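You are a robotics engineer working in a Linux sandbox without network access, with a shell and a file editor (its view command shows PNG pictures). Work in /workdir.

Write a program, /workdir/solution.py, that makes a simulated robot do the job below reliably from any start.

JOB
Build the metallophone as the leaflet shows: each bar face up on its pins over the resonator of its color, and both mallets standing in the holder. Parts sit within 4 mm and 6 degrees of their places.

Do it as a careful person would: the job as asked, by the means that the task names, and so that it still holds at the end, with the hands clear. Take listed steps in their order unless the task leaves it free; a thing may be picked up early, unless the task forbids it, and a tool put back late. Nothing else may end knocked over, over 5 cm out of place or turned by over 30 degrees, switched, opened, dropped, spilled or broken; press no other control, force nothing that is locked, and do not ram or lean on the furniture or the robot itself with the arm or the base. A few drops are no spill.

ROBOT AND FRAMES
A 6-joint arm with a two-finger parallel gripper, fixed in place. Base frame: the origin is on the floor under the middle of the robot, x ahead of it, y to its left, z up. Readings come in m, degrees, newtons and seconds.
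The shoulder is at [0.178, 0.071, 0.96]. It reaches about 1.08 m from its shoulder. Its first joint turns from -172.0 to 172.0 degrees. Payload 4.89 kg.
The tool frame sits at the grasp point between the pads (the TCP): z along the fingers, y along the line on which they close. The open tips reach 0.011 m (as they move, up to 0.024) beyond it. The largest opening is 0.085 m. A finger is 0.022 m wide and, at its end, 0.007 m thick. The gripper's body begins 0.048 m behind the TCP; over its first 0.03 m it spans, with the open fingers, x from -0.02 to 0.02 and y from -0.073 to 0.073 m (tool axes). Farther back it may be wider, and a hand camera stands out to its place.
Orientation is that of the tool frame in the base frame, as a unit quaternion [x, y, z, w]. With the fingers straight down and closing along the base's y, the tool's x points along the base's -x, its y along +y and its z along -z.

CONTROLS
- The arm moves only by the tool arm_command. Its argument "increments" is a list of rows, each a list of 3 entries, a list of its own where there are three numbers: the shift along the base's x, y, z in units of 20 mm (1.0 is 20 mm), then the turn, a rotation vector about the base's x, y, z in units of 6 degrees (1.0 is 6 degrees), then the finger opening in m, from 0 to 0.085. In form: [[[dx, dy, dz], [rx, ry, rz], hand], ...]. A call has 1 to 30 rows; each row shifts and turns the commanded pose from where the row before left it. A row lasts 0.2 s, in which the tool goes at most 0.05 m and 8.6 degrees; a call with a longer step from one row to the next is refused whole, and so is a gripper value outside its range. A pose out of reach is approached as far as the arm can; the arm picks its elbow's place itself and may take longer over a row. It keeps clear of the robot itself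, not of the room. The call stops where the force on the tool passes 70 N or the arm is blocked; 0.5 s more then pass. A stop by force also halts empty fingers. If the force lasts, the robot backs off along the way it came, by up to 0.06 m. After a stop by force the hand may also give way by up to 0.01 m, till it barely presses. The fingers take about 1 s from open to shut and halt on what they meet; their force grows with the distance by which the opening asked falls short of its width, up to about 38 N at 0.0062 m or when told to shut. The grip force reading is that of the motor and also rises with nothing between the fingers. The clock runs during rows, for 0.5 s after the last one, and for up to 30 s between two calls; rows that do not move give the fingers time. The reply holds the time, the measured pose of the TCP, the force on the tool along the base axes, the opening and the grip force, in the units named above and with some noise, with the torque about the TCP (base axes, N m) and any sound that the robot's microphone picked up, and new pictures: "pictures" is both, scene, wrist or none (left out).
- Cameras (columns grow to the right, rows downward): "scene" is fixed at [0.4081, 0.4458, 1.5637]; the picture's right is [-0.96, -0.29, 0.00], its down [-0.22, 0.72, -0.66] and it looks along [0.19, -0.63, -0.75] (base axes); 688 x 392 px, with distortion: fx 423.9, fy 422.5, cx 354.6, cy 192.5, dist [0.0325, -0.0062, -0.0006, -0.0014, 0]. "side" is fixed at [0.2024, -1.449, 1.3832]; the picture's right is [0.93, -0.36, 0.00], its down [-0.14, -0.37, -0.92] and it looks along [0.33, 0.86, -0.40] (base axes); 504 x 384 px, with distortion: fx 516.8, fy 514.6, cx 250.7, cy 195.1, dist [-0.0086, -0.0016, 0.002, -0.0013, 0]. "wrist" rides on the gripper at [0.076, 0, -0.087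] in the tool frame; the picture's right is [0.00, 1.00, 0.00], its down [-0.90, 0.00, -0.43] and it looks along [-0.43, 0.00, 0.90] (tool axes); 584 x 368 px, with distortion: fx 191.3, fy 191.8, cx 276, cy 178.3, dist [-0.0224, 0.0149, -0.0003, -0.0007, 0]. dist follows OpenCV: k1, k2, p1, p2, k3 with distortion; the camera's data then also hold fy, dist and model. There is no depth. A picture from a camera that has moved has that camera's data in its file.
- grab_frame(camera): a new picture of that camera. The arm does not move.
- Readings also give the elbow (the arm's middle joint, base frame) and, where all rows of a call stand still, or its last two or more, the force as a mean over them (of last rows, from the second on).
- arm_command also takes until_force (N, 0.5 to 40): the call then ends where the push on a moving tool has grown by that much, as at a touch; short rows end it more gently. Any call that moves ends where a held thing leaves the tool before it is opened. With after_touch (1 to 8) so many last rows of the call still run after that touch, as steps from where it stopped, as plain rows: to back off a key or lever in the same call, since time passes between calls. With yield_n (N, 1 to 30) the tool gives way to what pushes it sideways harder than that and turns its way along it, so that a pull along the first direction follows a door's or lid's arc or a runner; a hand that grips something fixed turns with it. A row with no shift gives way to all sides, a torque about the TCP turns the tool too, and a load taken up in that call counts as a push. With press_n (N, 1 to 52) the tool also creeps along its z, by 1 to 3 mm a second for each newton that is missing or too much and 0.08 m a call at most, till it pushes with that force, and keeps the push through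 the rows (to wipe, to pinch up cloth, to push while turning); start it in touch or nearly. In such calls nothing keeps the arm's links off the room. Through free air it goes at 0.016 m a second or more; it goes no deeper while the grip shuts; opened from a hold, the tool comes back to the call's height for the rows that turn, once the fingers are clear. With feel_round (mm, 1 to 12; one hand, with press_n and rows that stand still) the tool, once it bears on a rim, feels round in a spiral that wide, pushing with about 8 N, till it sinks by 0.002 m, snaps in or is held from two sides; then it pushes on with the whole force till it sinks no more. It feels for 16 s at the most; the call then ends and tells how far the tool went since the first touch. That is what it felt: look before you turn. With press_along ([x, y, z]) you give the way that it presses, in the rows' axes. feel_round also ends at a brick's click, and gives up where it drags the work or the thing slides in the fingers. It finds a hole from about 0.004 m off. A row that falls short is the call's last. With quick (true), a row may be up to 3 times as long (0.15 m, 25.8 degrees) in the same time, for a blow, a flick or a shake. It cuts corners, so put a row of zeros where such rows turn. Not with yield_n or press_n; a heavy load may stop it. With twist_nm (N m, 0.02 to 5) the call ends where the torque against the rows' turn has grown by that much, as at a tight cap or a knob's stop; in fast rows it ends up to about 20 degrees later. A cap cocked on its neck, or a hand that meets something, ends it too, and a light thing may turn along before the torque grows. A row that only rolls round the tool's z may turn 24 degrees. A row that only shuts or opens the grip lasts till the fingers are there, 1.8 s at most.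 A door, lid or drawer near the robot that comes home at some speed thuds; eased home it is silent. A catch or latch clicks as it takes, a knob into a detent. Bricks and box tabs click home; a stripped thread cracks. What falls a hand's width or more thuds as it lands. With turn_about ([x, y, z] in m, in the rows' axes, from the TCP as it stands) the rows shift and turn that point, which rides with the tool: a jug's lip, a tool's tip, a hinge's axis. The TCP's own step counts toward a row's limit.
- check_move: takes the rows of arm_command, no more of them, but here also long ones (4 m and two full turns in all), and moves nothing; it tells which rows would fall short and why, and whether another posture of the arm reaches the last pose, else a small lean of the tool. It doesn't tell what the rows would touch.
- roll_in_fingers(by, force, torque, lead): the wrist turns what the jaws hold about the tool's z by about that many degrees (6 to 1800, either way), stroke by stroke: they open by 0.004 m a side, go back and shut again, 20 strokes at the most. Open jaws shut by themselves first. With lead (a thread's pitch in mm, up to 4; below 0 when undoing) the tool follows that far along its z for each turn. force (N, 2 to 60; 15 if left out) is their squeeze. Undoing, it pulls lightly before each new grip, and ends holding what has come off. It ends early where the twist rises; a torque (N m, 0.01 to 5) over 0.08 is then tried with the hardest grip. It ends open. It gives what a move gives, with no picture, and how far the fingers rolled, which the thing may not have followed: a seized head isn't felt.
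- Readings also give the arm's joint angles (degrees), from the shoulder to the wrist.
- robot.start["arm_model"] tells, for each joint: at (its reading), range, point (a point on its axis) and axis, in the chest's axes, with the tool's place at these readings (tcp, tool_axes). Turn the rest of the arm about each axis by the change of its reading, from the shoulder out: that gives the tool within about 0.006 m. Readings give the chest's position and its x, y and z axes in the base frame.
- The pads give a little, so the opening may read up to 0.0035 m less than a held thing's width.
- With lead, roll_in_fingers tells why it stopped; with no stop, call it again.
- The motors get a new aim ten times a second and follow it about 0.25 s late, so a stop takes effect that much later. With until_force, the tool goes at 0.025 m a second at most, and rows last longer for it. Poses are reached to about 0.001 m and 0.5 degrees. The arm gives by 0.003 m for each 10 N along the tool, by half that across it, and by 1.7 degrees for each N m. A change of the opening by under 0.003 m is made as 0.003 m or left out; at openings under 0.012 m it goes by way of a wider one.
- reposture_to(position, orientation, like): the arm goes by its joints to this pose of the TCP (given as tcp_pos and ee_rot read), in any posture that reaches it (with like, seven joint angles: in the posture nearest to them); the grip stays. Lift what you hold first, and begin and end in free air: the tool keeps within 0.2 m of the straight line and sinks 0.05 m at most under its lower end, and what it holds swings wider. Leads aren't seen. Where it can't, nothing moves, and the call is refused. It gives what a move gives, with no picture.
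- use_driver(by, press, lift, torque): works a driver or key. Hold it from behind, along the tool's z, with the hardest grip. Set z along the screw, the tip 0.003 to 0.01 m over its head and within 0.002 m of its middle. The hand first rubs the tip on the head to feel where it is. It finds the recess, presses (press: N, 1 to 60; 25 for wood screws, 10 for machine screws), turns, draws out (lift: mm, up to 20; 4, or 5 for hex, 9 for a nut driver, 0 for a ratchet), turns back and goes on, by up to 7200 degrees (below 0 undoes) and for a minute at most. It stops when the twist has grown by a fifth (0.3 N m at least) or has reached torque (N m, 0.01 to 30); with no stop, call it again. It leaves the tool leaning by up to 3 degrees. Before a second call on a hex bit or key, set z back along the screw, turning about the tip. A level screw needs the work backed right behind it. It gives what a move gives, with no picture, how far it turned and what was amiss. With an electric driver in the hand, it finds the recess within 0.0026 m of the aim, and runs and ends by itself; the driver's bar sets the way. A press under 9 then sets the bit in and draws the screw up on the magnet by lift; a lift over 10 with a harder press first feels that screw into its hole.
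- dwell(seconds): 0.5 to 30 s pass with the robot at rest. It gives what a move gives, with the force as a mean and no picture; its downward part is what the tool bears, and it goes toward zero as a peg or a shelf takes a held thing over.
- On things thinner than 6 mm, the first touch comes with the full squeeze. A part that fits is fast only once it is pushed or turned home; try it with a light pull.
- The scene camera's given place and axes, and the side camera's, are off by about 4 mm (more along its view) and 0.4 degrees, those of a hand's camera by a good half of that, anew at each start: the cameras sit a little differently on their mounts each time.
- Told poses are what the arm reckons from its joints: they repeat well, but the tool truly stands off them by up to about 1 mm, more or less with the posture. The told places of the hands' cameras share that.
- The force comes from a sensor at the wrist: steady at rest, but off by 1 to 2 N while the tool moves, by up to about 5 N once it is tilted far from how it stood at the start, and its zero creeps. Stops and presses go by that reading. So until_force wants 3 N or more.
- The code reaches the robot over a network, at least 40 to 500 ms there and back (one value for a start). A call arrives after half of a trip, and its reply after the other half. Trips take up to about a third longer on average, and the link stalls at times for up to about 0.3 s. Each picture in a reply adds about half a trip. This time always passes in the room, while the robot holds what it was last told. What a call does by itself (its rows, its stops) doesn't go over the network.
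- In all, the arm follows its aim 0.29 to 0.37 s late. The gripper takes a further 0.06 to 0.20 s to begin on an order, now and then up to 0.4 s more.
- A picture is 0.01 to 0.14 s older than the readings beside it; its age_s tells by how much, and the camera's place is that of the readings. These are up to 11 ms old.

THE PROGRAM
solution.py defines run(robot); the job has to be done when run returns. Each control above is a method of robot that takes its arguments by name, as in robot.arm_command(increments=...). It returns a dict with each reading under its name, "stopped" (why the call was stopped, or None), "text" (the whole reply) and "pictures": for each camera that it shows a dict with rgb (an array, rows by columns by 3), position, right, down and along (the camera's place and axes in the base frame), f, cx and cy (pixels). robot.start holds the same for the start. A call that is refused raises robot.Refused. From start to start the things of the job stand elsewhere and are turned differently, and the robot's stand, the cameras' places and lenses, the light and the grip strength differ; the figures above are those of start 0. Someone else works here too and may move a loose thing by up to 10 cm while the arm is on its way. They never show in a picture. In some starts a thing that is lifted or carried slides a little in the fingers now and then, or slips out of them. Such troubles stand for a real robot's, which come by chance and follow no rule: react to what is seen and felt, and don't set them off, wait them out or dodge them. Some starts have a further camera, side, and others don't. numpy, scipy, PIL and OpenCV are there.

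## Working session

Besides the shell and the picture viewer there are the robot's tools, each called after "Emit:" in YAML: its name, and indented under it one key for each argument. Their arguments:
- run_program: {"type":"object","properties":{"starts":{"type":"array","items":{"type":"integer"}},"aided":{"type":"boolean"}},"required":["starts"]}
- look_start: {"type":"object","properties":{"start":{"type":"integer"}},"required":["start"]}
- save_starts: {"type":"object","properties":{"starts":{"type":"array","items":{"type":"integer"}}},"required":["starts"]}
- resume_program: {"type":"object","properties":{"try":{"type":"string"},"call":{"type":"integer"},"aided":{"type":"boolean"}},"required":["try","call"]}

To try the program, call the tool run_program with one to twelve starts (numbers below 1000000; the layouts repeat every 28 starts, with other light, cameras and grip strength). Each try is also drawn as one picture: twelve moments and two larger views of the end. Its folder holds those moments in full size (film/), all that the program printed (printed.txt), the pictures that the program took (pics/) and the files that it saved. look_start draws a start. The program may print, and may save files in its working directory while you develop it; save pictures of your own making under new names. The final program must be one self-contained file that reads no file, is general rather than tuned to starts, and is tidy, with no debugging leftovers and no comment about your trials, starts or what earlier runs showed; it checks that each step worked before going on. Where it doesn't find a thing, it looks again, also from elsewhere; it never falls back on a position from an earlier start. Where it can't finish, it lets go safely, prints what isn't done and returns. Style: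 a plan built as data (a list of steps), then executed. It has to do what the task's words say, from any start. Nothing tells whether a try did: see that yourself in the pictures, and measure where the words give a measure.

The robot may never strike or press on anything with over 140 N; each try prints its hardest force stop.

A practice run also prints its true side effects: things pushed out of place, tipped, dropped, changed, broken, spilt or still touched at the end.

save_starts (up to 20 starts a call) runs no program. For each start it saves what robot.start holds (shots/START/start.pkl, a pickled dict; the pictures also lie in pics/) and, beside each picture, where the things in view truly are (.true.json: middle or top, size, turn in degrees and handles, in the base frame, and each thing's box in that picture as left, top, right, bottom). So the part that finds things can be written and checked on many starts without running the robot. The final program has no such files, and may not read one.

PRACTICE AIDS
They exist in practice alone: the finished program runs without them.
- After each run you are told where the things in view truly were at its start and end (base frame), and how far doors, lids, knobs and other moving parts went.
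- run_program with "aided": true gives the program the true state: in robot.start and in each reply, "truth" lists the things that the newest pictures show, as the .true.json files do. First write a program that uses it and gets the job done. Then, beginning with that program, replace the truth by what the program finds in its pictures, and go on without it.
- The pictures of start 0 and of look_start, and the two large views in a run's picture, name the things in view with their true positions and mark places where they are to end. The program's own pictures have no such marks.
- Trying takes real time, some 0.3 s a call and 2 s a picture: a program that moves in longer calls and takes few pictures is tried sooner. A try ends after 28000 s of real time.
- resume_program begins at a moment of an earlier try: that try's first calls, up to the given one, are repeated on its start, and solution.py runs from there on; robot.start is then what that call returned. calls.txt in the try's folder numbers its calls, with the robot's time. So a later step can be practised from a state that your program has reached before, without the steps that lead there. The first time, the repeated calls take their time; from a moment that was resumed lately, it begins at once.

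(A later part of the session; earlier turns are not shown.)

```bash
cd /workdir && cat src/c_0hand.py src/c_parts.py
```

```text
# ---------------------------------------------------------------- model of the robot

OPEN = 0.085
HAND_CAMERA = pose((0.0756, 0, -0.0866), axes_from((-0.431, 0, 0.9024), Y))
SHOULDER = np.array([0.06, 0, 0.96])
SIDE_STEP, WRIST_LINK, TOOL_LINK, LONGEST_SPAN = 0.134, 0.1, 0.242, 0.797

Posture = namedtuple('Posture', 'wrist across out forearm span roll lean')


def fingertip(opening):
    """How far the fingertips reach beyond the TCP at this opening."""
    return np.sqrt(0.0575 ** 2 - (opening / 2 - 0.0057) ** 2) - 0.033


def hand_links(opening):
    """One finger's links as (y, z) of both ends, half their thickness, and half their width along x."""
    pad, tip = opening / 2, fingertip(opening)
    knuckle, heel = (pad + 0.0075, tip - 0.0445), (pad + 0.0255, tip - 0.051)
    crank = (0.055 + 0.007 * opening / OPEN, -0.0635 - 0.0235 * opening / OPEN)
    return [((pad + 0.0037, tip - 0.0037), (pad + 0.0037, tip - 0.036), 0.0037, 0.011),
            ((pad + 0.008, tip - 0.041), heel, 0.007, 0.0135),
            (knuckle, (0.0132, -0.0775), 0.007, 0.0195),
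            (heel, crank, 0.007, 0.0135),
            (crank, (0.0306, -0.0835), 0.007, 0.0135)]


def hand_blocks(opening):
    """Corners of the blocks that make up the hand, in the tool's frame."""
    blocks = [np.array(list(product((-0.02, 0.02), (-0.03, 0.03), (-0.053, -0.08)))),
              np.array(list(product((-0.032, 0.032), (-0.042, 0.042), (-0.074, -0.09))))]
    for (a, b, thick, wide), side in product(hand_links(opening), (-1, 1)):
        along = unit(np.subtract(b, a)) * thick
        across = np.array([along[1], -along[0]])
        ends = [end + sign * across for end in (a - along, b + along) for sign in (-1, 1)]
        blocks.append(np.array([(x, side * y, z) for y, z in ends for x in (-wide, wide)]))
    return blocks


def hand_balls(opening):
    """The hand as balls (x, y, z, radius) in the tool's frame, the bulky parts with room to spare."""
    balls = [(0, 0, -0.1, 0.046), (0, 0, -0.135, 0.052), (0, 0, -0.18, 0.055), (0, 0, -TOOL_LINK, 0.065),
             (0.081, 0, -0.098, 0.027), (0.055, 0, -0.125, 0.025), (-0.05, 0, -0.125, 0.027)]
    links = hand_links(opening)
    for side in (-1, 1):
        balls += [(x, side * (opening / 2 + y), fingertip(opening), 0) for x in (-0.011, 0, 0.011) for y in (0, 0.007)]
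        for index, (a, b, thick, wide) in enumerate(links):
            spare = 2 * MM if index else 0
            balls += [(x, side * y, z, thick + spare) for y, z in np.linspace(a, b, (5, 2, 3, 3, 2)[index])
                      for x in np.linspace(thick - wide, wide - thick, 2 if index else 3)]
    return np.array(balls)


def posture(tools):
    """Where the arm's wrist stands for these tool poses, how far the arm is stretched and its last joints turned."""
    x, z = tools[..., :3, 0], tools[..., :3, 2]
    wrist = tools[..., :3, 3] - TOOL_LINK * z
    ahead, left, _ = np.moveaxis(wrist - SHOULDER, -1, 0)
    heading = np.arctan2(left, ahead) - np.arcsin(SIDE_STEP / np.maximum(np.hypot(ahead, left), SIDE_STEP))
    across = np.stack([-np.sin(heading), np.cos(heading), 0 * heading], -1)
    out = unit(np.cross(z, across))
    forearm = wrist - WRIST_LINK * out - SIDE_STEP * across
    roll = np.degrees(np.arctan2(np.sum(np.cross(x, out) * z, -1), -np.sum(x * out, -1)))
    return Posture(wrist, across, out, forearm, np.linalg.norm(forearm - SHOULDER, axis=-1), roll, np.abs(angle(z, across) - 90))


def strain(tools):
    """How awkward these tool poses are for the arm; infinite where it cannot take them."""
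    arm, tilt = posture(tools), angle(tools[..., :3, 2], -Z)
    able = (arm.span < LONGEST_SPAN) & (arm.span > 0.2) & (np.abs(arm.roll) < 168) & (arm.lean < 62) & (tilt < 93)
    return np.where(able, (np.maximum(arm.span - 0.755, 0) / 0.035) ** 2 + 0.5 * (arm.roll / 170) ** 4 + (tilt / 45) ** 2, np.inf)


def robot_balls(tools, opening):
    """The middles and radii of balls that cover the hand and the wrist."""
    hand, arm = hand_balls(opening), posture(tools)
    joints = [arm.wrist - WRIST_LINK * arm.out, arm.forearm + SIDE_STEP / 2 * arm.across, arm.forearm]
    return np.concatenate([apply(tools, hand[:, :3]), np.stack(joints, -2)], -2), np.r_[hand[:, 3], 0.065, 0.065, 0.07]


def sweep(start, end, stride, degrees=7.5):
    """Tool poses on the straight way from start to end, with the last joint turning evenly inside its range."""
    rolls = posture(np.array([start, end])).roll
    count = int(max(np.linalg.norm(end[:3, 3] - start[:3, 3]) / stride, 1e-3) + 0.999)
    while True:
        share = np.linspace(0, 1, count + 1)[:, None]
        places, z = (start[:3, k] + share * (end[:3, k] - start[:3, k]) for k in (3, 2))
        out = posture(pose(places, axes_from(z, X + Y))).out
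        way = pose(places, axes_from(z, -out) @ turn(Z, np.interp(share[:, 0], (0, 1), rolls)))
        widest = np.linalg.norm(rotvec(way[1:, :3, :3] @ np.swapaxes(way[:-1, :3, :3], 1, 2)), axis=1).max()
        if widest <= degrees:
            return way[1:]
        count = int(count * widest / degrees) + 1


# ---------------------------------------------------------------- the parts and the ways to hold them

# tools: tool poses in the part's frame that hold it alike, given its symmetry. A grip that is not
# final serves only to set the part down in a better way.
Grip = namedtuple('Grip', 'tools width cost final')
AWKWARD = 2.0  # grips that cost this much are considered only where the others fail
DOWN = np.diag([-1.0, 1.0, -1.0])


def tilted(degrees):
    """The tool pointing down and leaning about its closing line; above zero its camera is the lower side."""
    return turn(Y, -degrees) @ DOWN


def grip(point, rotation, width, bite, turns, cost=0.0, final=True):
    """A grip of this width whose fingertips reach by bite beyond a point of the part (all in mm)."""
    tool = pose(np.multiply(point, MM) - rotation[:, 2] * (fingertip(width * MM) - bite * MM), rotation)
    return Grip(pose(rotation=turn(Z, np.arange(turns) * 360 / turns)) @ tool, width * MM, cost, final)


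class Part(Body):
    """A loose part. Its seat is its place in the frame's axes, and it starts to engage at entry above that.

    keys are the points that engage. Each of the funnel's stages is how far off they may be, and how much
    deeper they then get (mm). It may be let go up to longest_drop above its seat. rests are the ways to set
    it down on the mat, and drag is the shut hand's hold on its top, if it can be dragged. It counts as
    placed once it has been let go over its seat, and as seated while the pictures show it there.
    """

    funnel, longest_drop, rests, drag, letter = [(1.3, 99)], 3 * MM, [np.eye(3)], None, None

    def __init__(self, name, shape, seat, entry, grips, keys):
        super().__init__(name, shape)
        self.seat, self.entry, self.grips, self.keys = seat, entry * MM, grips, np.array(keys) * MM
        self.placed, self.seated, self.misses = False, False, []

    def catches(self, gaps):
        """How plausible it is that the part should catch with its keys this far from their places."""
        misses, depths = np.hypot(gaps[:, 0], gaps[:, 1]) / MM, (self.entry - gaps[:, 2]) / MM
        free = sum(depth * (misses < off) for off, depth in self.funnel)
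        return np.exp(-((depths - free) / 0.7) ** 2) + 0.15 * (depths > 1.5) * (depths < free) + 0.01


class Tube(Part):
    """A resonator along z, with its origin in the middle of its mouth."""

    funnel, rolls = [(2.6, FOOT), (0.9, 99)], True

    def __init__(self, index):
        colour, _, semitone = NOTES[index]
        shape, length = Shape(), 81.9 / 2 ** (semitone / 12) - 3
        shape.rod(0, 0, (-COLLAR, 0), 16)
        shape.rod(0, 0, (FOOT - length, -COLLAR), 12.8)
        shape.rod(0, 0, (-length, FOOT - length), 11)
        shape.circle((0, 0, 0), 16)
        shape.circle((0, 0, 0), 10, tone=-1)
        shape.circle((0, 0, -COLLAR), 16, -Z)
        shape.circle((0, 0, FOOT - length), 12.8, -Z)
        shape.paint(colour, (-8.5, 8.5), (-8.5, 8.5), (-1, -COLLAR, 6 - length))
        grips = [grip((0, 0, -COLLAR / 2), tilted(tilt), 32, 4 + abs(tilt) / 20, 24, 0.4 * (tilt < 0))
                 for tilt in range(-60, 76, 5)]
        grips += [grip((0, 0, z), tilted(side * tilt), 32, 4, 24, AWKWARD + abs(z + 6) / 10, final=tilt < 75)
                  for z in (-1, -6, -11, -16) for side in (-1, 1) for tilt in range(30, 141, 10) if z > -tilt / 4]
        super().__init__(f'{colour} resonator', shape, pose((0, HOLE_ROW[index] * MM, (FRAME_TOP + COLLAR) * MM)),
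                         length - COLLAR, grips, [(0, 0, -length)])
        self.longest_drop = min(self.entry - 10 * MM, 20 * MM)
        self.rests = [np.eye(3), turn(Y, 90 - np.degrees(np.arctan(3.2 / (length - COLLAR - FOOT))))]
        self.stances = self.rests + [turn(X, 180)]


class Rail(Part):
    """A pin rail along x, with its origin in the middle of its underside."""

    stances, repeats = [np.eye(3), turn(X, 90)], np.outer((-0.08, -0.04, 0.04, 0.08), X)
    PINS = HOLE_ROW * np.hypot(1, RAIL_SLANT)

    def __init__(self, side):
        shape = Shape()
        shape.box((-182, 182), (-8, 8), (0, RAIL_TOP))
        shape.box((-157.5, 157.5), (-5.5, 5.5), (RAIL_TOP, FELT_TOP), 0.5)
        for end in (-1, 1):
            shape.circle((end * 171.3, 0, RAIL_TOP), 3.4, tone=-1)
        for x in self.PINS:
            shape.rod(x, 0, (FELT_TOP, PIN_TOP - 0.5), 1.9, -1)
        shape.paint('maple', np.linspace(-178, 178, 8), (-7, 7), [3])
        shape.paint('black', self.PINS, [0], [26])
        grips = [grip((x, 0, 3 + 11 * sin(abs(tilt))), tilted(tilt), 16, 0, 2, abs(x) / 30)
                 for x in (0, -20, 20, -40, 40) for tilt in (0, -12, 12)]
        grips += [grip((x, side * (11 * cos(tilt) - 6), z), turn(X, -side * tilt) @ turn(Z, yaw) @ DOWN, 3.8, 0, 2,
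                       AWKWARD + (z - 23) / 3, final=False)  # by a pin, for a rail that is hemmed in or lies on its side
                  for x in self.PINS[3:5] for side in (-1, 1) for yaw in (-90, 90) for tilt in (0, 45, 55, 65) for z in (23, 26, 29)]
        seat = pose((side * rail_x(0) * MM, 0, FRAME_TOP * MM), axes_from(Z, (side * RAIL_SLANT, 1, 0)))
        super().__init__(f'{"far" if side > 0 else "near"} pin rail', shape, seat, PEG_HEIGHT, grips,
                         [(-171.3, 0, 0), (171.3, 0, 0)])


class Bar(Part):
    """A tone bar along x, with its origin in the middle of its face and the top of its letter toward x."""

    drag = grip((0, 0, 0), DOWN, 0, 0, 2)

    def __init__(self, index):
        colour, note, semitone = NOTES[index]
        shape, half = Shape(), 99.5 / 2 ** (semitone / 24)
        shape.box((-half, half), (-13, 13), (-BAR_THICKNESS, 0))
        for end in (-1, 1):
            shape.circle((end * rail_x(HOLE_ROW[index]), 0, 0), 2.7, tone=-1)
            shape.line((end * 22, -13, 0), (end * 22, 13, 0))
        shape.paint(colour, (-18, -14, 14, 18), (-8, 8), [0])
        grips = [grip((x, 0, 11 * sin(abs(tilt)) - depth), tilted(tilt), 26, 0, 2, abs(x) / 12 + (BAR_THICKNESS - depth) / 3)
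                 for x in (0, -12, 12) for tilt in (0, -12, 12) for depth in (BAR_THICKNESS, 5.5)]
        grips += [grip((x, 0, -4), turn(X, roll) @ DOWN, 26, 13 * sin(abs(roll)) - 4 * cos(roll) + bite, 2,
                       AWKWARD + (5 - bite) / 2 + abs(x) / 20, final=False)  # by its edges, for a bar that leans sideways
                  for x in (0, -20, 20) for roll in np.outer((-1, 1), range(15, 46, 5)).flat for bite in (2, 3.5, 5)]
        seat = pose((0, HOLE_ROW[index] * MM, (FRAME_TOP + FELT_TOP + BAR_THICKNESS) * MM))
        super().__init__(f'{note} bar', shape, seat, PIN_TOP - FELT_TOP, grips,
                         [(end * rail_x(HOLE_ROW[index]), 0, -BAR_THICKNESS) for end in (-1, 1)])
        self.letter = note[-1]


class Mallet(Part):
    """A mallet along z, with its origin at the end of its handle."""

    funnel, longest_drop, rolls = [(0.8, 99)], 25 * MM, True
    rests, stances = [turn(Y, 87.9)], [turn(Y, 90), turn(Y, 87.9)]

    def __init__(self, side):
        shape = Shape()
        shape.rod(0, 0, (0, 179), 3.5)
        shape.ball(189, 10.5)
        shape.circle((0, 0, 0), 3.5, -Z)
        shape.paint('maple', [0], [0], np.linspace(4, 172, 12))
        shape.paint('black', (-4, 4), (-4, 4), (185, 193))
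        grips = [grip((0, 0, z), tilted(tilt), 7.2, (depth - 11 * cos(tilt)) / sin(tilt), 24, abs(z - 90) / 60 + cost)
                 for z in (70, 90, 110) for tilt in range(50, 91, 5) for depth, cost in ((9, 0), (6, 0.7), (4, AWKWARD))]
        super().__init__(f'{"far" if side > 0 else "near"} mallet', shape,
                         pose(np.array([side * MALLET_X, MALLET_Y, HOLDER_FLOOR]) * MM), HOLDER_TOP - HOLDER_FLOOR,
                         grips, [(0, 0, 0)])
```

```bash
cd /workdir && cat src/d_vision.py src/e_find.py
```

```text
# ---------------------------------------------------------------- pictures and edge fitting

# name: (hue, its tolerance, range of saturation, range of value)
COLOURS = {'red': (5, 9, (0.42, 2), (0.12, 2)), 'orange': (23, 9, (0.52, 2), (0.2, 2)),
           'yellow': (48, 13, (0.45, 2), (0.2, 2)), 'green': (109, 25, (0.22, 2), (0.06, 2)),
           'blue': (217, 20, (0.25, 2), (0.08, 2)), 'purple': (288, 28, (0.18, 2), (0.06, 2)),
           'pink': (338, 18, (0.14, 0.58), (0.2, 2)), 'white': (0, 999, (-1, 0.2), (0.5, 2)),
           'maple': (38, 22, (0.15, 0.7), (0.25, 2)), 'walnut': (24, 11, (0.2, 0.75), (0.1, 0.85)),
           'black': (0, 999, (-1, 2), (-1, 0.33)), 'grey': (0, 999, (-1, 0.3), (0.15, 0.75))}


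def blot(mask, pixels):
    hull = cv2.convexHull(np.round(pixels).astype(np.int32))
    cv2.fillConvexPoly(mask, hull, 0)
    cv2.polylines(mask, [hull], True, 0, 4)


class View:
    """A picture with its camera. For the hand's camera, mount is how far it sits off its told place."""

    def __init__(self, picture, mount=None, opening=None):
        self.rgb = np.asarray(picture['rgb'], np.float32)
        axes = np.array([picture['right'], picture['down'], picture['along']], float).T
        self.told = pose(picture['position'], Rotation.from_matrix(axes).as_matrix())
        self.focal = np.array([picture['f'], picture.get('fy', picture['f'])])
        self.centre = np.array([picture['cx'], picture['cy']])
        self.dist = np.array(picture.get('dist', np.zeros(5)), float)
        self.mount, self.slack = mount, np.eye(4)
        self.clear = np.zeros(self.rgb.shape[:2], np.uint8)
        self.clear[3:-3, 3:-3] = 1
        for corners in [] if opening is None else hand_blocks(opening):
            local = apply(inverse(HAND_CAMERA @ self.mount), corners)
            blot(self.clear, local[:, :2] / np.maximum(local[:, 2:], 5 * MM) * self.focal + self.centre)
        self.free = self.clear

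    def leave_out(self, bodies):
        """From now on, ignore what these bodies cover as well as what the hand covers."""
        self.free = self.clear.copy()
        for body in bodies:
            pixels = self.project(apply(body.pose, body.shape.skin))
            if self.shows(pixels).any():
                blot(self.free, pixels[np.abs(pixels - self.centre).max(1) < 450])

    @property
    def pose(self):
        return self.told @ self.slack if self.mount is None else self.told @ self.slack @ self.mount

    def project(self, points):
        """Pixels of these points; far outside the picture for those that the lens cannot see."""
        T = self.pose
        local = (points - T[:3, 3]) @ T[:3, :3]
        depth = np.maximum(local[..., 2], 1e-4)
        x, y = np.clip(local[..., 0] / depth, -9, 9), np.clip(local[..., 1] / depth, -9, 9)
        k1, k2, p1, p2, k3 = self.dist
        square = x * x + y * y
        bounded = np.minimum(square, 4)
        gain = 1 + bounded * (k1 + bounded * (k2 + bounded * k3))
        u = x * gain + 2 * p1 * x * y + p2 * (square + 2 * x * x)
        v = y * gain + 2 * p2 * x * y + p1 * (square + 2 * y * y)
        return np.where(local[..., 2:] > 1e-3, np.stack([u, v], -1) * self.focal + self.centre, -999.0)

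    def cells(self, pixels):
        height, width = self.free.shape
        return np.clip(pixels[..., 1] + 0.5, 0, height - 1).astype(int), np.clip(pixels[..., 0] + 0.5, 0, width - 1).astype(int)

    def shows(self, pixels):
        return self.free[self.cells(pixels)] > 0

    @cached_property
    def likeness(self):
        """For each named colour, how well each pixel matches it, with the picture's greys made neutral."""
        pixels = self.rgb[self.clear > 0] + 1
        top = pixels.max(1)
        greys = np.r_[pixels[(pixels.min(1) > 0.7 * top) & (top > 50) & (top < 235)], np.ones((99, 3))]
        cast = np.median(greys / greys.mean(1, keepdims=True), 0)
        hue, saturation, value = cv2.split(cv2.cvtColor((self.rgb / cast / 255).astype(np.float32), cv2.COLOR_RGB2HSV))

        def within(amount, low, high):
            return np.clip(np.minimum(amount - low, high - amount) / 0.12 + 0.5, 0, 1)

        glare = 0.3 * (self.rgb.max(2) > 250)
        return {name: np.maximum(np.exp(-(((hue - middle + 180) % 360 - 180) / width) ** 4)
                                 * within(saturation, *saturations) * within(value, *values), glare).astype(np.float16)
                for name, (middle, width, saturations, values) in COLOURS.items()}

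    @cached_property
    def edge_gaps(self):
        """For eight directions, how many pixels it is to the nearest edge that runs that way."""
        smooth = cv2.GaussianBlur(self.rgb, (0, 0), 0.7)
        du, dv = cv2.Sobel(smooth, cv2.CV_32F, 1, 0), cv2.Sobel(smooth, cv2.CV_32F, 0, 1)
        edges = cv2.Canny(du.astype(np.int16), dv.astype(np.int16), 25, 50, L2gradient=True) * self.clear > 0
        doubled = np.arctan2(-2 * np.sum(du * dv, 2), np.sum(dv * dv - du * du, 2))
        return np.array([cv2.distanceTransform(np.uint8(~edges | (np.cos(doubled - k * np.pi / 4) < 0.75)), cv2.DIST_L2, 3)
                         for k in range(8)])

    @cached_property
    def segments(self):
        """The straight edges in the picture, each as the rays to its two ends in the camera's axes."""
        channels = np.clip(self.rgb[..., ::2], 0, 255).astype(np.uint8)
        found = [cv2.createLineSegmentDetector().detect(channel)[0] for channel in cv2.split(channels)]
        ends = np.concatenate([lines for lines in found if lines is not None] + [np.zeros((1, 1, 4))]).reshape(-1, 2, 2)
        lens = np.array([[self.focal[0], 0, self.centre[0]], [0, self.focal[1], self.centre[1]], [0, 0, 1]])
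        flat = cv2.undistortPoints(ends.reshape(-1, 1, 2), lens, self.dist).reshape(-1, 2, 2)
        return np.dstack([flat, np.ones((len(flat), 2))])[np.linalg.norm(ends[:, 0] - ends[:, 1], axis=1) > 18]


def sample(image, pixels):
    """The image's values at these pixels, interpolated."""
    flat = pixels.reshape(-1, 2).astype(np.float32)
    padded = np.pad(flat, ((0, -len(flat) % 256 + 256), (0, 0))).reshape(-1, 256, 2)
    values = cv2.remap(image, padded, None, cv2.INTER_LINEAR, borderMode=cv2.BORDER_REPLICATE)
    return values.reshape(-1, *image.shape[2:])[:len(flat)].reshape(pixels.shape[:-1] + image.shape[2:])


def in_sight(view, body, points, others):
    """Which of these points of the body the view shows, with none of the others in front of them."""
    seen = view.shows(view.project(points))
    for other in others:
        if seen.any() and other is not body and other.pose is not None:
            seen[seen] = ~other.hides(view.pose[:3, 3], points[seen], 0.3 * MM)
    return seen


def visible_edges(view, body, others):
    """The body's edge points that this view shows, in the body's own frame."""
    eye = apply(inverse(body.pose), [view.pose[:3, 3]])[0]
    edges = body.shape.outline(eye)
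    seen = (edges.weights > 0) & in_sight(view, body, apply(body.pose, edges.places), others)
    seen[seen] = ~body.shape.hides(eye, edges.places[seen], 0.15 * MM)
    return Outline(*(column[seen] for column in edges))


Match = namedtuple('Match', 'points normals targets weights found')


def match_edges(view, body, others, reach):
    """For each visible edge point, the picture's edge that lies across it within about reach pixels."""
    edges = visible_edges(view, body, others)
    points = apply(body.pose, edges.places)
    pixels = view.project(points)
    along = view.project(points + 1e-4 * edges.tangents @ body.pose[:3, :3].T) - pixels
    outward = view.project(points + 1e-4 * edges.outs @ body.pose[:3, :3].T) - pixels
    spread = np.linalg.norm(along, axis=1) * 1e4 * np.linalg.norm(points - view.pose[:3, 3], axis=1) / view.focal[0]
    along = unit(along)
    normals = along[:, ::-1] * [1, -1]
    normals *= np.where(np.sum(normals * outward, 1) < 0, -1, 1)[:, None]

    steps = np.arange(-np.ceil(2 * reach) - 3, np.ceil(2 * reach) + 4) / 2
    line = pixels[:, None] + steps[:, None] * normals[:, None]
    profile = sum(sample(view.rgb, line + side * along[:, None]) for side in (-0.8, 0, 0.8)) / 3
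    change = profile[:, 3:] + profile[:, 2:-1] - profile[:, 1:-2] - profile[:, :-3]
    steps, light = (steps[1:-2] + steps[2:-1]) / 2, change.mean(2)
    strength = np.sqrt(light ** 2 + 2 * np.sum((change - light[..., None]) ** 2, 2)) / 2
    strength *= np.where(light * edges.tones[:, None] > 0, 0.15, 1)

    before, here, after = strength[:, :-2], strength[:, 1:-1], strength[:, 2:]
    merit = np.sqrt(here) * np.exp(-(steps[1:-1] / reach) ** 2) * ((here >= before) & (here > after))
    pick = (np.arange(len(points)), merit.argmax(1))
    before, here, after = before[pick], here[pick], after[pick]
    offset = steps[1:-1][pick[1]] + 0.25 * np.clip((after - before) / np.maximum(2 * here - before - after, 1e-6), -1, 1)
    found = np.clip((here - 2.5) / 7, 0, 1) * (merit[pick] > 0)
    return Match(edges.places, normals, pixels + offset[:, None] * normals, edges.weights * np.minimum(spread, 1), found)


def misfit(view, body, match):
    """How many pixels the matched points lie off their edges."""
    return np.sum((view.project(apply(body.pose, match.points)) - match.targets) * match.normals, 1)


def agreement(body, views, others):
    """The share of the body's visible outline that the pictures confirm, and how many points that is of."""
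    good = total = 0.0
    for view in views:
        match = match_edges(view, body, others, 2.0)
        ranges = np.linalg.norm(apply(body.pose, match.points) - view.pose[:3, 3], axis=1)
        weights = match.weights * np.minimum(view.focal[0] * 1.3 * MM / ranges, 1) ** 2
        good += np.sum(weights * match.found * np.exp(-(misfit(view, body, match) / 1.1) ** 2))
        total += weights.sum()
    return good / max(total, 1e-6), total


def spreads(shift, degrees):
    return np.r_[np.broadcast_to(shift, 3) * MM, np.radians(np.broadcast_to(degrees, 3))]


def fit(bodies, views, others, reaches, slack=None, mount=None, pivots=None):
    """Move bodies until their edges lie on those of the pictures.

    bodies maps each body to how far it may be off, along and about its own axes or those of its pivot.
    With slack, each camera may be off by that much, too; with mount, so may the hand camera's seat,
    in all views alike.
    """
    movers = [(body, 'pose', (pivots or {}).get(body, np.eye(4))) for body in bodies]
    movers += [(view, 'slack', np.eye(4)) for view in views if slack is not None]
    starts = [getattr(thing, name) @ pivot for thing, name, pivot in movers]
    priors = list(bodies.values()) + [slack] * (len(movers) - len(bodies)) + ([] if mount is None else [mount])
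    stiffness = 1 / np.concatenate(priors) ** 2
    for reach in reaches:
        matches = [(i, body, j, view, match_edges(view, body, others, reach))
                   for (i, body), (j, view) in product(enumerate(bodies), enumerate(views))]
        for width in (1.0 * reach, 0.6 * reach, 0.4 * reach):
            moved = [step_of(inverse(start) @ getattr(thing, name) @ pivot)
                     for (thing, name, pivot), start in zip(movers, starts)]
            moved += [] if mount is None else [step_of(views[0].mount)]
            hessian, pull = np.diag(stiffness), -stiffness * np.concatenate(moved)
            for i, body, j, view, match in matches:
                if not len(match.points):
                    continue
                points = apply(body.pose, match.points)
                pixels = view.project(points + 1e-5 * np.r_[np.zeros((1, 3)), np.eye(3)][:, None])
                error = np.sum((pixels[0] - match.targets) * match.normals, 1)
                slope = np.sum((pixels[1:] - pixels[0]) * match.normals, 2).T * 1e5
                frames = [(i, body.pose @ movers[i][2], 1)]
                frames += [] if slack is None else [(len(bodies) + j, view.told @ view.slack, -1)]
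                frames += [] if mount is None else [(len(movers), view.pose, -1)]
                rows = np.hstack([sign * np.c_[slope @ T[:3, :3], np.cross(points - T[:3, 3], slope) @ T[:3, :3]]
                                  for _, T, sign in frames])
                index = np.concatenate([6 * k + np.arange(6) for k, _, _ in frames])
                weight = match.weights * match.found / (1 + (error / width) ** 2) ** 2
                hessian[np.ix_(index, index)] += rows.T @ (rows * weight[:, None])
                pull[index] -= rows.T @ (weight * error)
            steps = np.linalg.solve(hessian, pull).reshape(-1, 6)
            for (thing, name, pivot), step in zip(movers, steps):
                setattr(thing, name, getattr(thing, name) @ pivot @ nudge(step) @ inverse(pivot))
            if mount is not None:
                views[0].mount[:] = views[0].mount @ nudge(steps[-1])


# ---------------------------------------------------------------- finding things

def rate(shape, poses, views, others, blur):
    """How well the pictures' edges (to within blur) and colours bear out each of these poses, from 0 to 1."""
    stride = max(1, (len(shape.edges) + len(shape.flanks)) // (24 if blur > 4 * MM else 70)) | 1
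    back, totals = inverse(poses), np.zeros((1 + len(shape.colours), 2, len(poses)))
    probes = apply(poses, shape.bounds[0] + np.outer((0, -0.6, 0.6), shape.bounds[1]))
    screens = [other for other in others if isinstance(other, Frame)]
    for view in views:
        eye = view.pose[:3, 3]
        seen = in_sight(view, None, probes.reshape(-1, 3), screens).reshape(-1, 3).mean(1, keepdims=True)
        some = np.flatnonzero(seen)
        scale = view.focal[0] / np.linalg.norm(probes[some, :1] - eye, axis=2)
        edges = shape.outline(apply(back[some], [eye])[:, 0], stride)
        pixels = view.project(apply(poses[some], edges.places))
        along = view.project(apply(poses[some], edges.places + 1e-4 * edges.tangents)) - pixels
        ways = np.round(np.arctan2(along[..., 1], along[..., 0]) * 8 / np.pi).astype(int) % 8
        gaps = view.edge_gaps[(ways, *view.cells(pixels))] / np.maximum(blur * scale, 1.3)
        cues = [(1 / (1 + gaps ** 2), edges.weights * view.shows(pixels))]
        for colour, spots in shape.colours.items():
            pixels = view.project(apply(poses[some], spots))
            cues.append((view.likeness[colour][view.cells(pixels)], view.shows(pixels)))
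        for total, (values, weights) in zip(totals, cues):
            weights = weights * scale * seen[some]
            total[:, some] += np.mean(weights * values, 1), weights.mean(1)
    shares = totals[:, 0] / (totals[:, 1] + 150)
    return shares[0] * (0.2 + 0.8 * shares[1:].min(0))


def lowest(shape, poses):
    return apply(poses, shape.skin)[..., 2].min(-1)


def along_edges(shape, stance, views, levels, random, count):
    """Poses, with the underside between these levels, that lay a long edge onto a straight edge of a picture."""
    segments = [view.segments[view.shows(view.project(apply(view.pose, view.segments.mean(1))))] for view in views]
    rays = np.concatenate([some @ view.pose[:3, :3].T for view, some in zip(views, segments)])
    eyes = np.concatenate([np.tile(view.pose[:3, 3], (len(some), 1)) for view, some in zip(views, segments)])
    places, tangents = np.hsplit(np.r_[shape.edges[:, :6], shape.flanks[:, :6]], 2)
    places = random.choice(places[np.abs(tangents @ stance[0]) > 0.999], 6 * count) @ stance.T
    heights = random.uniform(*levels, len(places)) + places[:, 2] - lowest(shape, pose(rotation=stance))
    pick = random.integers(len(rays), size=len(places))
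    rays, eyes = rays[pick], eyes[pick, None]
    ends = eyes + rays * (heights[:, None, None] - eyes[..., 2:]) / np.minimum(rays[..., 2:], -0.1)
    run = (ends[:, 1] - ends[:, 0]) * random.choice((-1, 1), (len(ends), 1))
    length = np.linalg.norm(run, axis=1) / shape.bounds[1].max()
    keep = (length < 2.1) & (length > random.uniform(0.1, 0.8, len(run))) & (rays[..., 2].max(1) < -0.1)
    yaw = axes_from(Z, run[keep])
    return pose(ends[keep].mean(1) - (yaw @ places[keep, :, None])[..., 0], yaw @ stance)[:count]


def tube_guesses(shape, views, region, levels, others, random):
    """Poses of a tube that stands, lies or leans on something, where the pictures show most of its colour."""
    grid = np.array(list(product(*(np.arange(low, high, 5 * MM) for low, high in region[:2]), [0])))
    props = np.concatenate([apply(other.pose, other.shape.surface(random, 6000)) for other in others])
    props = random.permutation(props[(props[:, 2] > levels[0] + 15 * MM) & (props[:, 2] < levels[0] + 80 * MM)])
    props = np.resize(props, (40000, 3)) + random.normal(0, 8 * MM, (40000, 3))
    leaning = turn(Z, random.uniform(0, 360, len(props))) @ turn(X, random.uniform(25, 100, len(props)))
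    lying = along_edges(shape, turn(Y, 90), views, levels, random, 12000)
    lying = lying @ pose(np.outer(random.normal(0, 12 * MM, len(lying)), Y))
    (colour, spots), = shape.colours.items()
    kept = []
    for poses in (pose(grid), pose(grid[::2], turn(X, 180)), pose(props, leaning), lying):
        poses = shifted(poses, np.outer(random.uniform(*levels, len(poses)) - lowest(shape, poses), Z))
        poses = poses[possible(shape, poses, region, others)]
        pixels = [view.project(apply(poses, spots[::5])) for view in views]
        shares = [np.sum(view.likeness[colour][view.cells(at)] * view.shows(at), 1) for view, at in zip(views, pixels)]
        seen = [np.sum(view.shows(at), 1) for view, at in zip(views, pixels)]
        kept.append(poses[np.argsort(-np.sum(shares, 0) / (np.sum(seen, 0) + 2))[:12000 if colour == 'white' else 1500]])
    return np.concatenate(kept)


def possible(shape, poses, region, others, closely=False):
    """Which poses lie in the region and cut into none of the other things."""
    low, high = np.transpose(region)
    points = apply(poses, shape.core if closely else shape.core[::len(shape.core) // 6])
    good = np.all((points.mean(1) > low) & (points.mean(1) < high), 1) & (points[..., 2].min(1) > low[2])
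    for other in others:
        depth = other.distance(points[good], 4 * MM)
        good[good] = np.mean(depth < -1 * MM, 1) < (0.08 if closely else 0.3)
    return good


def best_apart(shape, poses, apart, count):
    """The first of these poses, leaving out those that nearly repeat an earlier one."""
    middle, half = shape.bounds
    marks = apply(poses, middle + np.outer((-1, 1), half * (half == half.max())))
    kept = []
    for k in range(len(poses)):
        if len(kept) < count and not np.any(np.linalg.norm(marks[kept] - marks[k], axis=2).max(1) < apart):
            kept.append(k)
    return poses[kept]


def support(body, views, others):
    """How well the pictures' edges confirm the body where it is, from 0 to 1."""
    share, count = agreement(body, views, others)
    return share * count / (count + 15)


def quality(body, views, others):
    """The same, counting its colours too."""
    shares = []
    for colour, spots in body.shape.colours.items():
        points = apply(body.pose, spots)
        values = [view.likeness[colour][view.cells(view.project(points[in_sight(view, body, points, others)]))]
                  for view in views]
        shares.append(np.mean(np.concatenate(values + [[0.3]])))
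    return support(body, views, others) * min(0.45 + 0.75 * min(shares), 1)


def read_letter(bar, views):
    """Turn the bar's pose end for end if the views show its letter the other way up."""
    glyph = np.zeros((90, 90), np.uint8)
    cv2.putText(glyph, bar.letter, (10, 75), cv2.FONT_HERSHEY_SIMPLEX, 2.5, 255, 10)
    left, top, width, height = cv2.boundingRect(glyph)
    glyph = np.pad(cv2.resize(glyph[top:top + height, left:left + width], (27, 31)), ((5, 5), (7, 7)))
    glyph = cv2.GaussianBlur(np.float32(glyph), (0, 0), 1.5).ravel()
    points, vote = apply(bar.pose, MM * np.array(list(product(*[np.linspace(10, -10, 41)] * 2, [0])))), 0.0
    for view in views:
        pixels = view.project(points)
        if view.shows(pixels).all():
            patch = sample(view.rgb, pixels).mean(1)
            vote += np.abs(np.array([glyph, glyph[::-1]]) @ unit(patch - patch.mean())) ** 4 @ (1, -1)
    if vote < 0:
        bar.pose = bar.pose @ pose(rotation=turn(Z, 180))


def levelled(body):
    """The body's pose laid exactly into the stance that it is nearest to; None if it is near none."""
    now, ups = body.pose[2, :3], np.array(body.stances)[:, 2]
    if body.rolls:
        ups = np.c_[np.outer(np.hypot(ups[:, 0], ups[:, 1]), unit(now[:2])), ups[:, 2]]
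    up = ups[np.argmax(ups @ now)]
    rotation = body.pose[:3, :3] @ turn(unit(np.cross(up, now)), angle(up, now))
    return pose(body.middle - rotation @ body.shape.bounds[0], rotation) if angle(up, now) < 20 else None


def lies_flat(body):
    return levelled(body) is not None and angle(body.pose[2, :3], levelled(body)[2, :3]) < 0.5


def fit_level(body, views, others, reaches, rise):
    """Fit a body that stays level, and whose height may be off by rise (mm)."""
    body.pose = levelled(body)
    fit({body: spreads((5, 5, rise), (0.02, 0.02, 8))}, views, others, reaches, pivots={body: body.room_axes})


def search(body, poses, views, region, others, random):
    """Refine these guesses of the body's pose and move it to the best; gives its quality there."""
    shape, (middle, half) = body.shape, body.shape.bounds
    levers = np.sqrt(half @ half - half ** 2)
    for blur, count in ((7 * MM, 60), (5 * MM, 30), (3.5 * MM, 16), (2.5 * MM, 8), (1.5 * MM, 4)):
        poses = poses[possible(shape, poses, region, others)]
        poses = poses[np.argsort(-rate(shape, poses, views, others, blur))[:800]]
        best = best_apart(shape, poses[possible(shape, poses, region, others, True)], 2.5 * blur, count)
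        poses = np.repeat(best, 1600 // count, 0)
        steps = random.normal(0, 0.7 * blur, (len(poses), 6)) * (random.random((len(poses), 6)) < 0.5)
        turns = turn(unit(steps[:, 3:] / levers), np.degrees(np.linalg.norm(steps[:, 3:] / levers, axis=1)))
        poses = np.r_[best, poses @ pose(middle + steps[:, :3] * np.where(half > 3 * levers, 3, 1) - turns @ middle, turns)]
    results = [(0.0, body.pose)]
    for view in views:
        view.leave_out([])
    for body.pose in np.r_[best, (best[:1, None] @ pose(body.repeats)).reshape(-1, 4, 4)]:
        fit({body: spreads(5, 8)}, views, others, (4, 2.5, 2))
        trials = [(quality(body, views, others), body.pose)]
        if levelled(body) is not None:
            fit_level(body, views, others, (3, 2), 5)
            trials.append((1.1 * quality(body, views, others), body.pose))
        results += [trial for trial in trials if possible(shape, trial[1][None], region, others, True)[0]]
    score, body.pose = max(results, key=lambda result: result[0])
    return score
```

```bash
cd /workdir && cat src/f_arm.py src/g_bench.py
```

```text
# ---------------------------------------------------------------- moving the arm

LANDING, DRIFT = 0.3 * MM, 0.8 * MM  # how far a move ends from its aim, and how far the aim strays in a metre of moves


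class Trouble(Exception):
    """A step went wrong in a way that a fresh look and another attempt may mend."""


class Arm:
    """The robot's controls in terms of tool poses, which are reckoned as the hand's camera reckons them.

    The robot takes only steps, so aim keeps an estimate of its commanded pose, with doubt as its variance.
    """

    def __init__(self, robot):
        self.robot, self.reply = robot, robot.start
        self.opening = min(robot.start['gripper_width'], OPEN)
        self.mount, self.offset = np.eye(4), np.zeros(3)
        self.view(robot.start['pictures']['wrist'])
        self.aim, self.doubt = self.pose, LANDING ** 2

    @property
    def pose(self):
        return pose(self.reply['tcp_pos'] + self.offset, Rotation.from_quat(self.reply['ee_rot']).as_matrix())

    @property
    def width(self):
        return self.reply['gripper_width']

    def view(self, picture):
        view = View(picture, self.mount, min(self.width, OPEN))
        view.tool = view.told @ inverse(HAND_CAMERA)
        self.offset = view.tool[:3, 3] - self.reply['tcp_pos']
        dbg('picture', self, view, picture)  #dbg
        return view

    def _send(self, rows, **options):
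        self.reply = self.robot.arm_command(increments=rows, **options)
        dbg('sent', self, rows, options)  #dbg
        return self.reply['stopped']

    def follow(self, way, **options):
        """Move through these poses; gives why the arm stopped short, or None."""
        for first in range(0, len(way), 30):
            poses = np.r_[[self.aim], way[first:first + 30]]
            shifts = np.diff(poses[:, :3, 3], axis=0)
            turns = rotvec(poses[1:, :3, :3] @ np.swapaxes(poses[:-1, :3, :3], 1, 2))
            stopped = self._send([[(a / 0.02).tolist(), (b / 6).tolist(), self.opening] for a, b in zip(shifts, turns)], **options)
            here = self.pose[:3, 3]
            if stopped and 'until_force' in options:  # a touch leaves the aim on the way, as far along as the tool got
                along = np.sum((here - poses[:-1, :3, 3]) * shifts, 1) / (np.sum(shifts ** 2, 1) + 1e-12)
                points = poses[:-1, :3, 3] + np.clip(along, 0, 1)[:, None] * shifts
                row = np.linalg.norm(points - here, axis=1).argmin()
                self.aim = pose(points[row], poses[row + 1, :3, :3])
                return stopped
            if stopped or np.linalg.norm(here - poses[-1, :3, 3]) > 6 * MM:
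                self.aim, self.doubt = self.pose, 4 * LANDING ** 2
                return stopped or 'it fell short'
            self.doubt += DRIFT ** 2 * np.linalg.norm(shifts, axis=1).sum()
            trust = self.doubt / (self.doubt + LANDING ** 2)
            dbg('   off', ((here - poses[-1, :3, 3]) * 1e3).round(1), rotvec(self.pose[:3, :3] @ poses[-1, :3, :3].T).round(2))  #dbg
            self.aim, self.doubt = shifted(poses[-1], trust * (here - poses[-1, :3, 3])), (1 - trust) * self.doubt
        return None

    def go(self, *targets):
        """Move through free air by way of these poses, pausing at each so that no corner is cut."""
        legs = [sweep(a, b, 0.035) for a, b in zip((self.aim,) + targets, targets) if not np.allclose(a, b)]
        stopped = self.follow([tool for leg in legs for tool in [*leg, leg[-1]]][:-1])
        if stopped:
            raise Trouble(f'the arm stopped on its way ({stopped})')

    def feel(self, *legs, force=5.0):
        """Move slowly along legs, each a pose and a length of step; gives whether a touch ended the move early."""
        starts = [self.aim] + [target for target, _ in legs]
        way = np.concatenate([sweep(start, *leg) for start, leg in zip(starts, legs)])
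        return self.follow(way, until_force=force) is not None

    def fingers(self, opening):
        self.opening = float(np.clip(opening, 0, OPEN))
        self._send([[[0, 0, 0], [0, 0, 0], self.opening]] * 2)

    def look(self):
        self._send([[[0, 0, 0], [0, 0, 0], self.opening]], pictures='wrist')
        return self.view(self.reply['pictures']['wrist'])


# ---------------------------------------------------------------- the bench and what lies on it

WORKSPACE = ((0.3, 1.2), (-0.8, 0.6), (0.66, 1.1))
BENCH_HEIGHTS = (0.70, 0.80)
SURE, LIKELY, UNLIKELY = 0.66, 0.48, 0.27
SEATED = 3 * MM
VIEW_SLACK, MOUNT_SLACK = spreads(0.25, 0.04), spreads(3, 0.3)


class Bench:
    """What is known of the things on the table."""

    def __init__(self, parts):
        self.frame, self.mat, self.leaflet, self.parts = Frame(), Mat(), Leaflet(), parts
        self.level = None  # the height of the mat's top
        self.random = np.random.default_rng(0)

    def things(self, *but):
        return [thing for thing in [self.frame, self.mat, self.leaflet] + self.parts
                if thing.pose is not None and thing not in but]

    def obstacles(self, *but):
        """The things, and also the seats of parts that were left there and have not been seen since."""
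        return self.things(*but) + [Body(part.name, part.shape, self.frame.pose @ part.seat)
                                    for part in self.missing if part.placed]

    @property
    def built(self):
        return [self.frame] + [part for part in self.parts if part.seated]

    @property
    def missing(self):
        return [part for part in self.parts if part.pose is None]

    def region(self, middle, half):
        """The space over the table within half of this place."""
        heights = (self.level - (MAT_THICKNESS + 5) * MM, self.level + 0.25)
        return tuple((middle[k] - half[k], middle[k] + half[k]) for k in range(2)) + (heights,)

    def find(self, body, views, least=LIKELY, region=None, raised=0.0):
        """Search these views for a body that lies on the table, the mat or what is raised this much above it."""
        others = self.things(body)
        if body is self.frame:
            region, levels = region or WORKSPACE, BENCH_HEIGHTS
        else:
            region = region or self.region(self.frame.pose[:3, 3], (0.36, 0.56))
            levels = self.level + raised + np.array([-MAT_THICKNESS, 9 if isinstance(body, (Bar, Mallet)) else 1]) * MM
        for view in views:
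            view.leave_out([part for part in others if isinstance(part, Part) and not part.seated])
        if isinstance(body, Tube):
            guesses = tube_guesses(body.shape, views, region, levels, others, self.random)
        else:
            guesses = np.concatenate([along_edges(body.shape, stance, views, levels, self.random, 16000)
                                      for stance in body.stances])
        score = search(body, guesses if body.pose is None else np.r_[[body.pose], guesses], views, region, others, self.random)
        dbg('find', body.name, round(score, 2), body.pose is not None and (body.middle - self.frame.pose[:3, 3]).round(4) * 1e3, body.pose is not None and angle(body.pose[:3, 2], Z).round(1))  #dbg
        if score < least:
            body.pose = None
        elif body is self.frame:
            self.level = body.pose[2, 3]
        elif isinstance(body, Bar):
            read_letter(body, views)
        return body.pose is not None

    def find_missing(self, views, region=None, raised=0.0):
        """Search for the missing parts; the clear finds come first, as they rule out false ones."""
        for least in (SURE, SURE, (SURE + LIKELY) / 2, LIKELY):
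            for part in sorted(self.missing, key=lambda part: [Bar, Rail, Mallet, Tube].index(type(part))):
                self.find(part, views, least, region, raised)

    def find_fixtures(self, views):
        """Search for the frame, the leaflet and the mat, three times each for the best; gives whether all were found."""
        for thing in self.things():
            thing.pose = None
        for thing in (self.frame, self.leaflet, self.mat):
            for least in (0.01, 0.01, LIKELY):
                self.find(thing, views, least)
            if thing.pose is None:
                return False
        return True

    def refine_fixtures(self, views):
        """Measure them anew from closer views; gives whether these show them about where they were."""
        for thing in (self.frame, self.leaflet, self.mat, self.frame):
            guesses = thing.pose @ nudge(self.random.normal(0, spreads(8, 1), (1500, 6)))
            score = search(thing, guesses, views, WORKSPACE, [], self.random)
            self.calibrate(views)
        dbg('refined', round(score, 2))  #dbg
        return score > LIKELY

    def calibrate(self, views):
        """Fit the things and the seat of the hand's camera to all these views at once."""
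        things, self.mat.pose[2, 3] = self.things(self.leaflet), self.frame.pose[2, 3]
        loose = {thing: spreads(4, 2) for thing in things}
        for thing in things:
            if lies_flat(thing) or thing in (self.frame, self.mat) and levelled(thing) is not None:
                thing.pose, loose[thing] = levelled(thing), spreads(4, (0.02, 0.02, 2))
        pivots = {thing: thing.room_axes for thing in things}
        fit(loose, views, self.things(), (5, 3), mount=MOUNT_SLACK, pivots=pivots)
        fit(loose, views, self.things(), (2.5, 2), slack=VIEW_SLACK, mount=MOUNT_SLACK, pivots=pivots)
        self.level = self.mat.pose[2, 3] = self.frame.pose[2, 3]
        dbg('calibrated', mmdeg(views[0].mount), self.frame.pose[:3, 3])  #dbg

    def measure(self, part, view):
        """Correct the pose of a loose part from a close view; gives whether the view shows it there."""
        before, others, bonus = part.pose, self.things(), 1.2 if lies_flat(part) else 1.0
        fit({part: spreads(1.5, 4)}, [view], others, (6, 4, 2.5, 2))
        trials, part.pose = [(support(part, [view], others), part.pose)], before
        if levelled(part) is not None:
            fit_level(part, [view], others, (6, 4, 2.5, 2), 0.5)
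            trials.append((bonus * support(part, [view], others), part.pose))
        score, part.pose = max(trials, key=lambda trial: trial[0])
        dbg('measure', part.name, np.round([t[0] for t in trials], 2), mmdeg(inverse(before) @ part.pose))  #dbg
        if part.letter:
            read_letter(part, [view])
        return score > LIKELY

    def forget_moved(self, views, place, distance):
        """Forget the loose parts near this place that the views should show but do not; gives whether there are any."""
        missing = self.missing
        for part in self.things(self.mat, self.leaflet, *self.built):
            before, others = part.pose, self.things()
            if part.distance(place[None], distance)[0] < distance and agreement(part, views, others)[1] > 20:
                fit({part: spreads(2, 2)}, views, others, (3, 2))
                score = support(part, views, others)
                part.pose = before if score > UNLIKELY else None
                dbg('check', part.name, round(score, 2)) if score < 0.4 else 0  #dbg
        return self.missing != missing

    def built_support(self, views):
        """How well these views confirm the frame and what is seated on it, and how many points that is of."""
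        shares, counts = np.transpose([agreement(thing, views, self.things()) for thing in self.built])
        return shares @ counts / (counts.sum() + 15), counts.sum()

    def register(self, view):
        """Move the frame and all that is seated on it to where this view shows them; gives whether it confirms them."""
        top = apply(self.frame.pose, [FRAME_TOP * MM * Z])[0]
        upright = pose(np.r_[top[:2], self.level], axes_from(Z, self.frame.pose[:3, 0]))
        self.move_built(upright @ inverse(self.frame.pose))
        rigid = {thing: spreads(0.001, 0.001) for thing in self.built}
        fit(rigid, [view], self.things(), (5, 3), slack=spreads(1.5, 0.2))
        fit(rigid, [view], self.things(), (2, 1.5), slack=spreads(0.5, 0.1))
        confirmed = self.built_support([view])[0] > 0.4
        if confirmed:
            self.move_built(view.told @ view.mount @ inverse(view.pose))
        view.slack = np.eye(4)
        dbg('register', mmdeg(inverse(upright) @ self.frame.pose), confirmed)  #dbg
        return confirmed

    def follow_frame(self, views):
        """If these views show that the frame has been moved, search for it and move what is built with it."""
        before, (share, count) = self.frame.pose, self.built_support(views)
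        dbg('follow_frame', round(share, 2), round(count))  #dbg
        if share < UNLIKELY and count > 100:
            steps = self.random.normal(0, spreads((50, 50, 0), (0, 0, 8)), (20000, 6))
            score = search(self.frame, before @ nudge(steps), views, WORKSPACE, [self.leaflet], self.random)
            found, self.frame.pose = self.frame.pose, before
            if score > UNLIKELY:
                self.move_built(found @ inverse(before))

    def move_built(self, motion):
        for thing in self.built:
            thing.pose = motion @ thing.pose

    def seat_of(self, part):
        """Where the part belongs; a bar follows the pins of the two rails."""
        seat = self.frame.pose @ part.seat
        if isinstance(part, Bar):
            pins = np.concatenate([apply(rail.pose, np.outer(Rail.PINS * MM, X) + FELT_TOP * MM * Z)
                                   for rail in self.parts if isinstance(rail, Rail)])
            ends = np.array([pins[np.linalg.norm(pins - key, axis=1).argmin()] for key in apply(seat, part.keys)])
            seat = pose(ends.mean(0) + BAR_THICKNESS * MM * seat[:3, 2], axes_from(seat[:3, 2], ends[1] - ends[0]))
        return seat

    def sits(self, part, views):
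        """Check whether these views show the part in its seat; if not, it counts as missing."""
        part.pose = seat = self.seat_of(part)
        fit({part: spreads(1, 1.5)}, views, self.things(), (5, 3, 2, 1.5))
        miss = np.linalg.norm(apply(part.pose, part.keys) - apply(seat, part.keys), axis=1).max()
        part.seated = miss < SEATED and support(part, views, self.things()) > LIKELY
        dbg('verify', part.name, round(support(part, views, self.things()), 2), round(miss * 1e3, 1), mmdeg(inverse(seat) @ part.pose), part.seated)  #dbg
        part.pose = seat if part.seated else None
        if part.seated:
            fit({part: spreads((0.3, 0.3, 0.01), (0.01, 0.01, 0.2))}, views, self.things(), (2, 1.5))
        return part.seated
```

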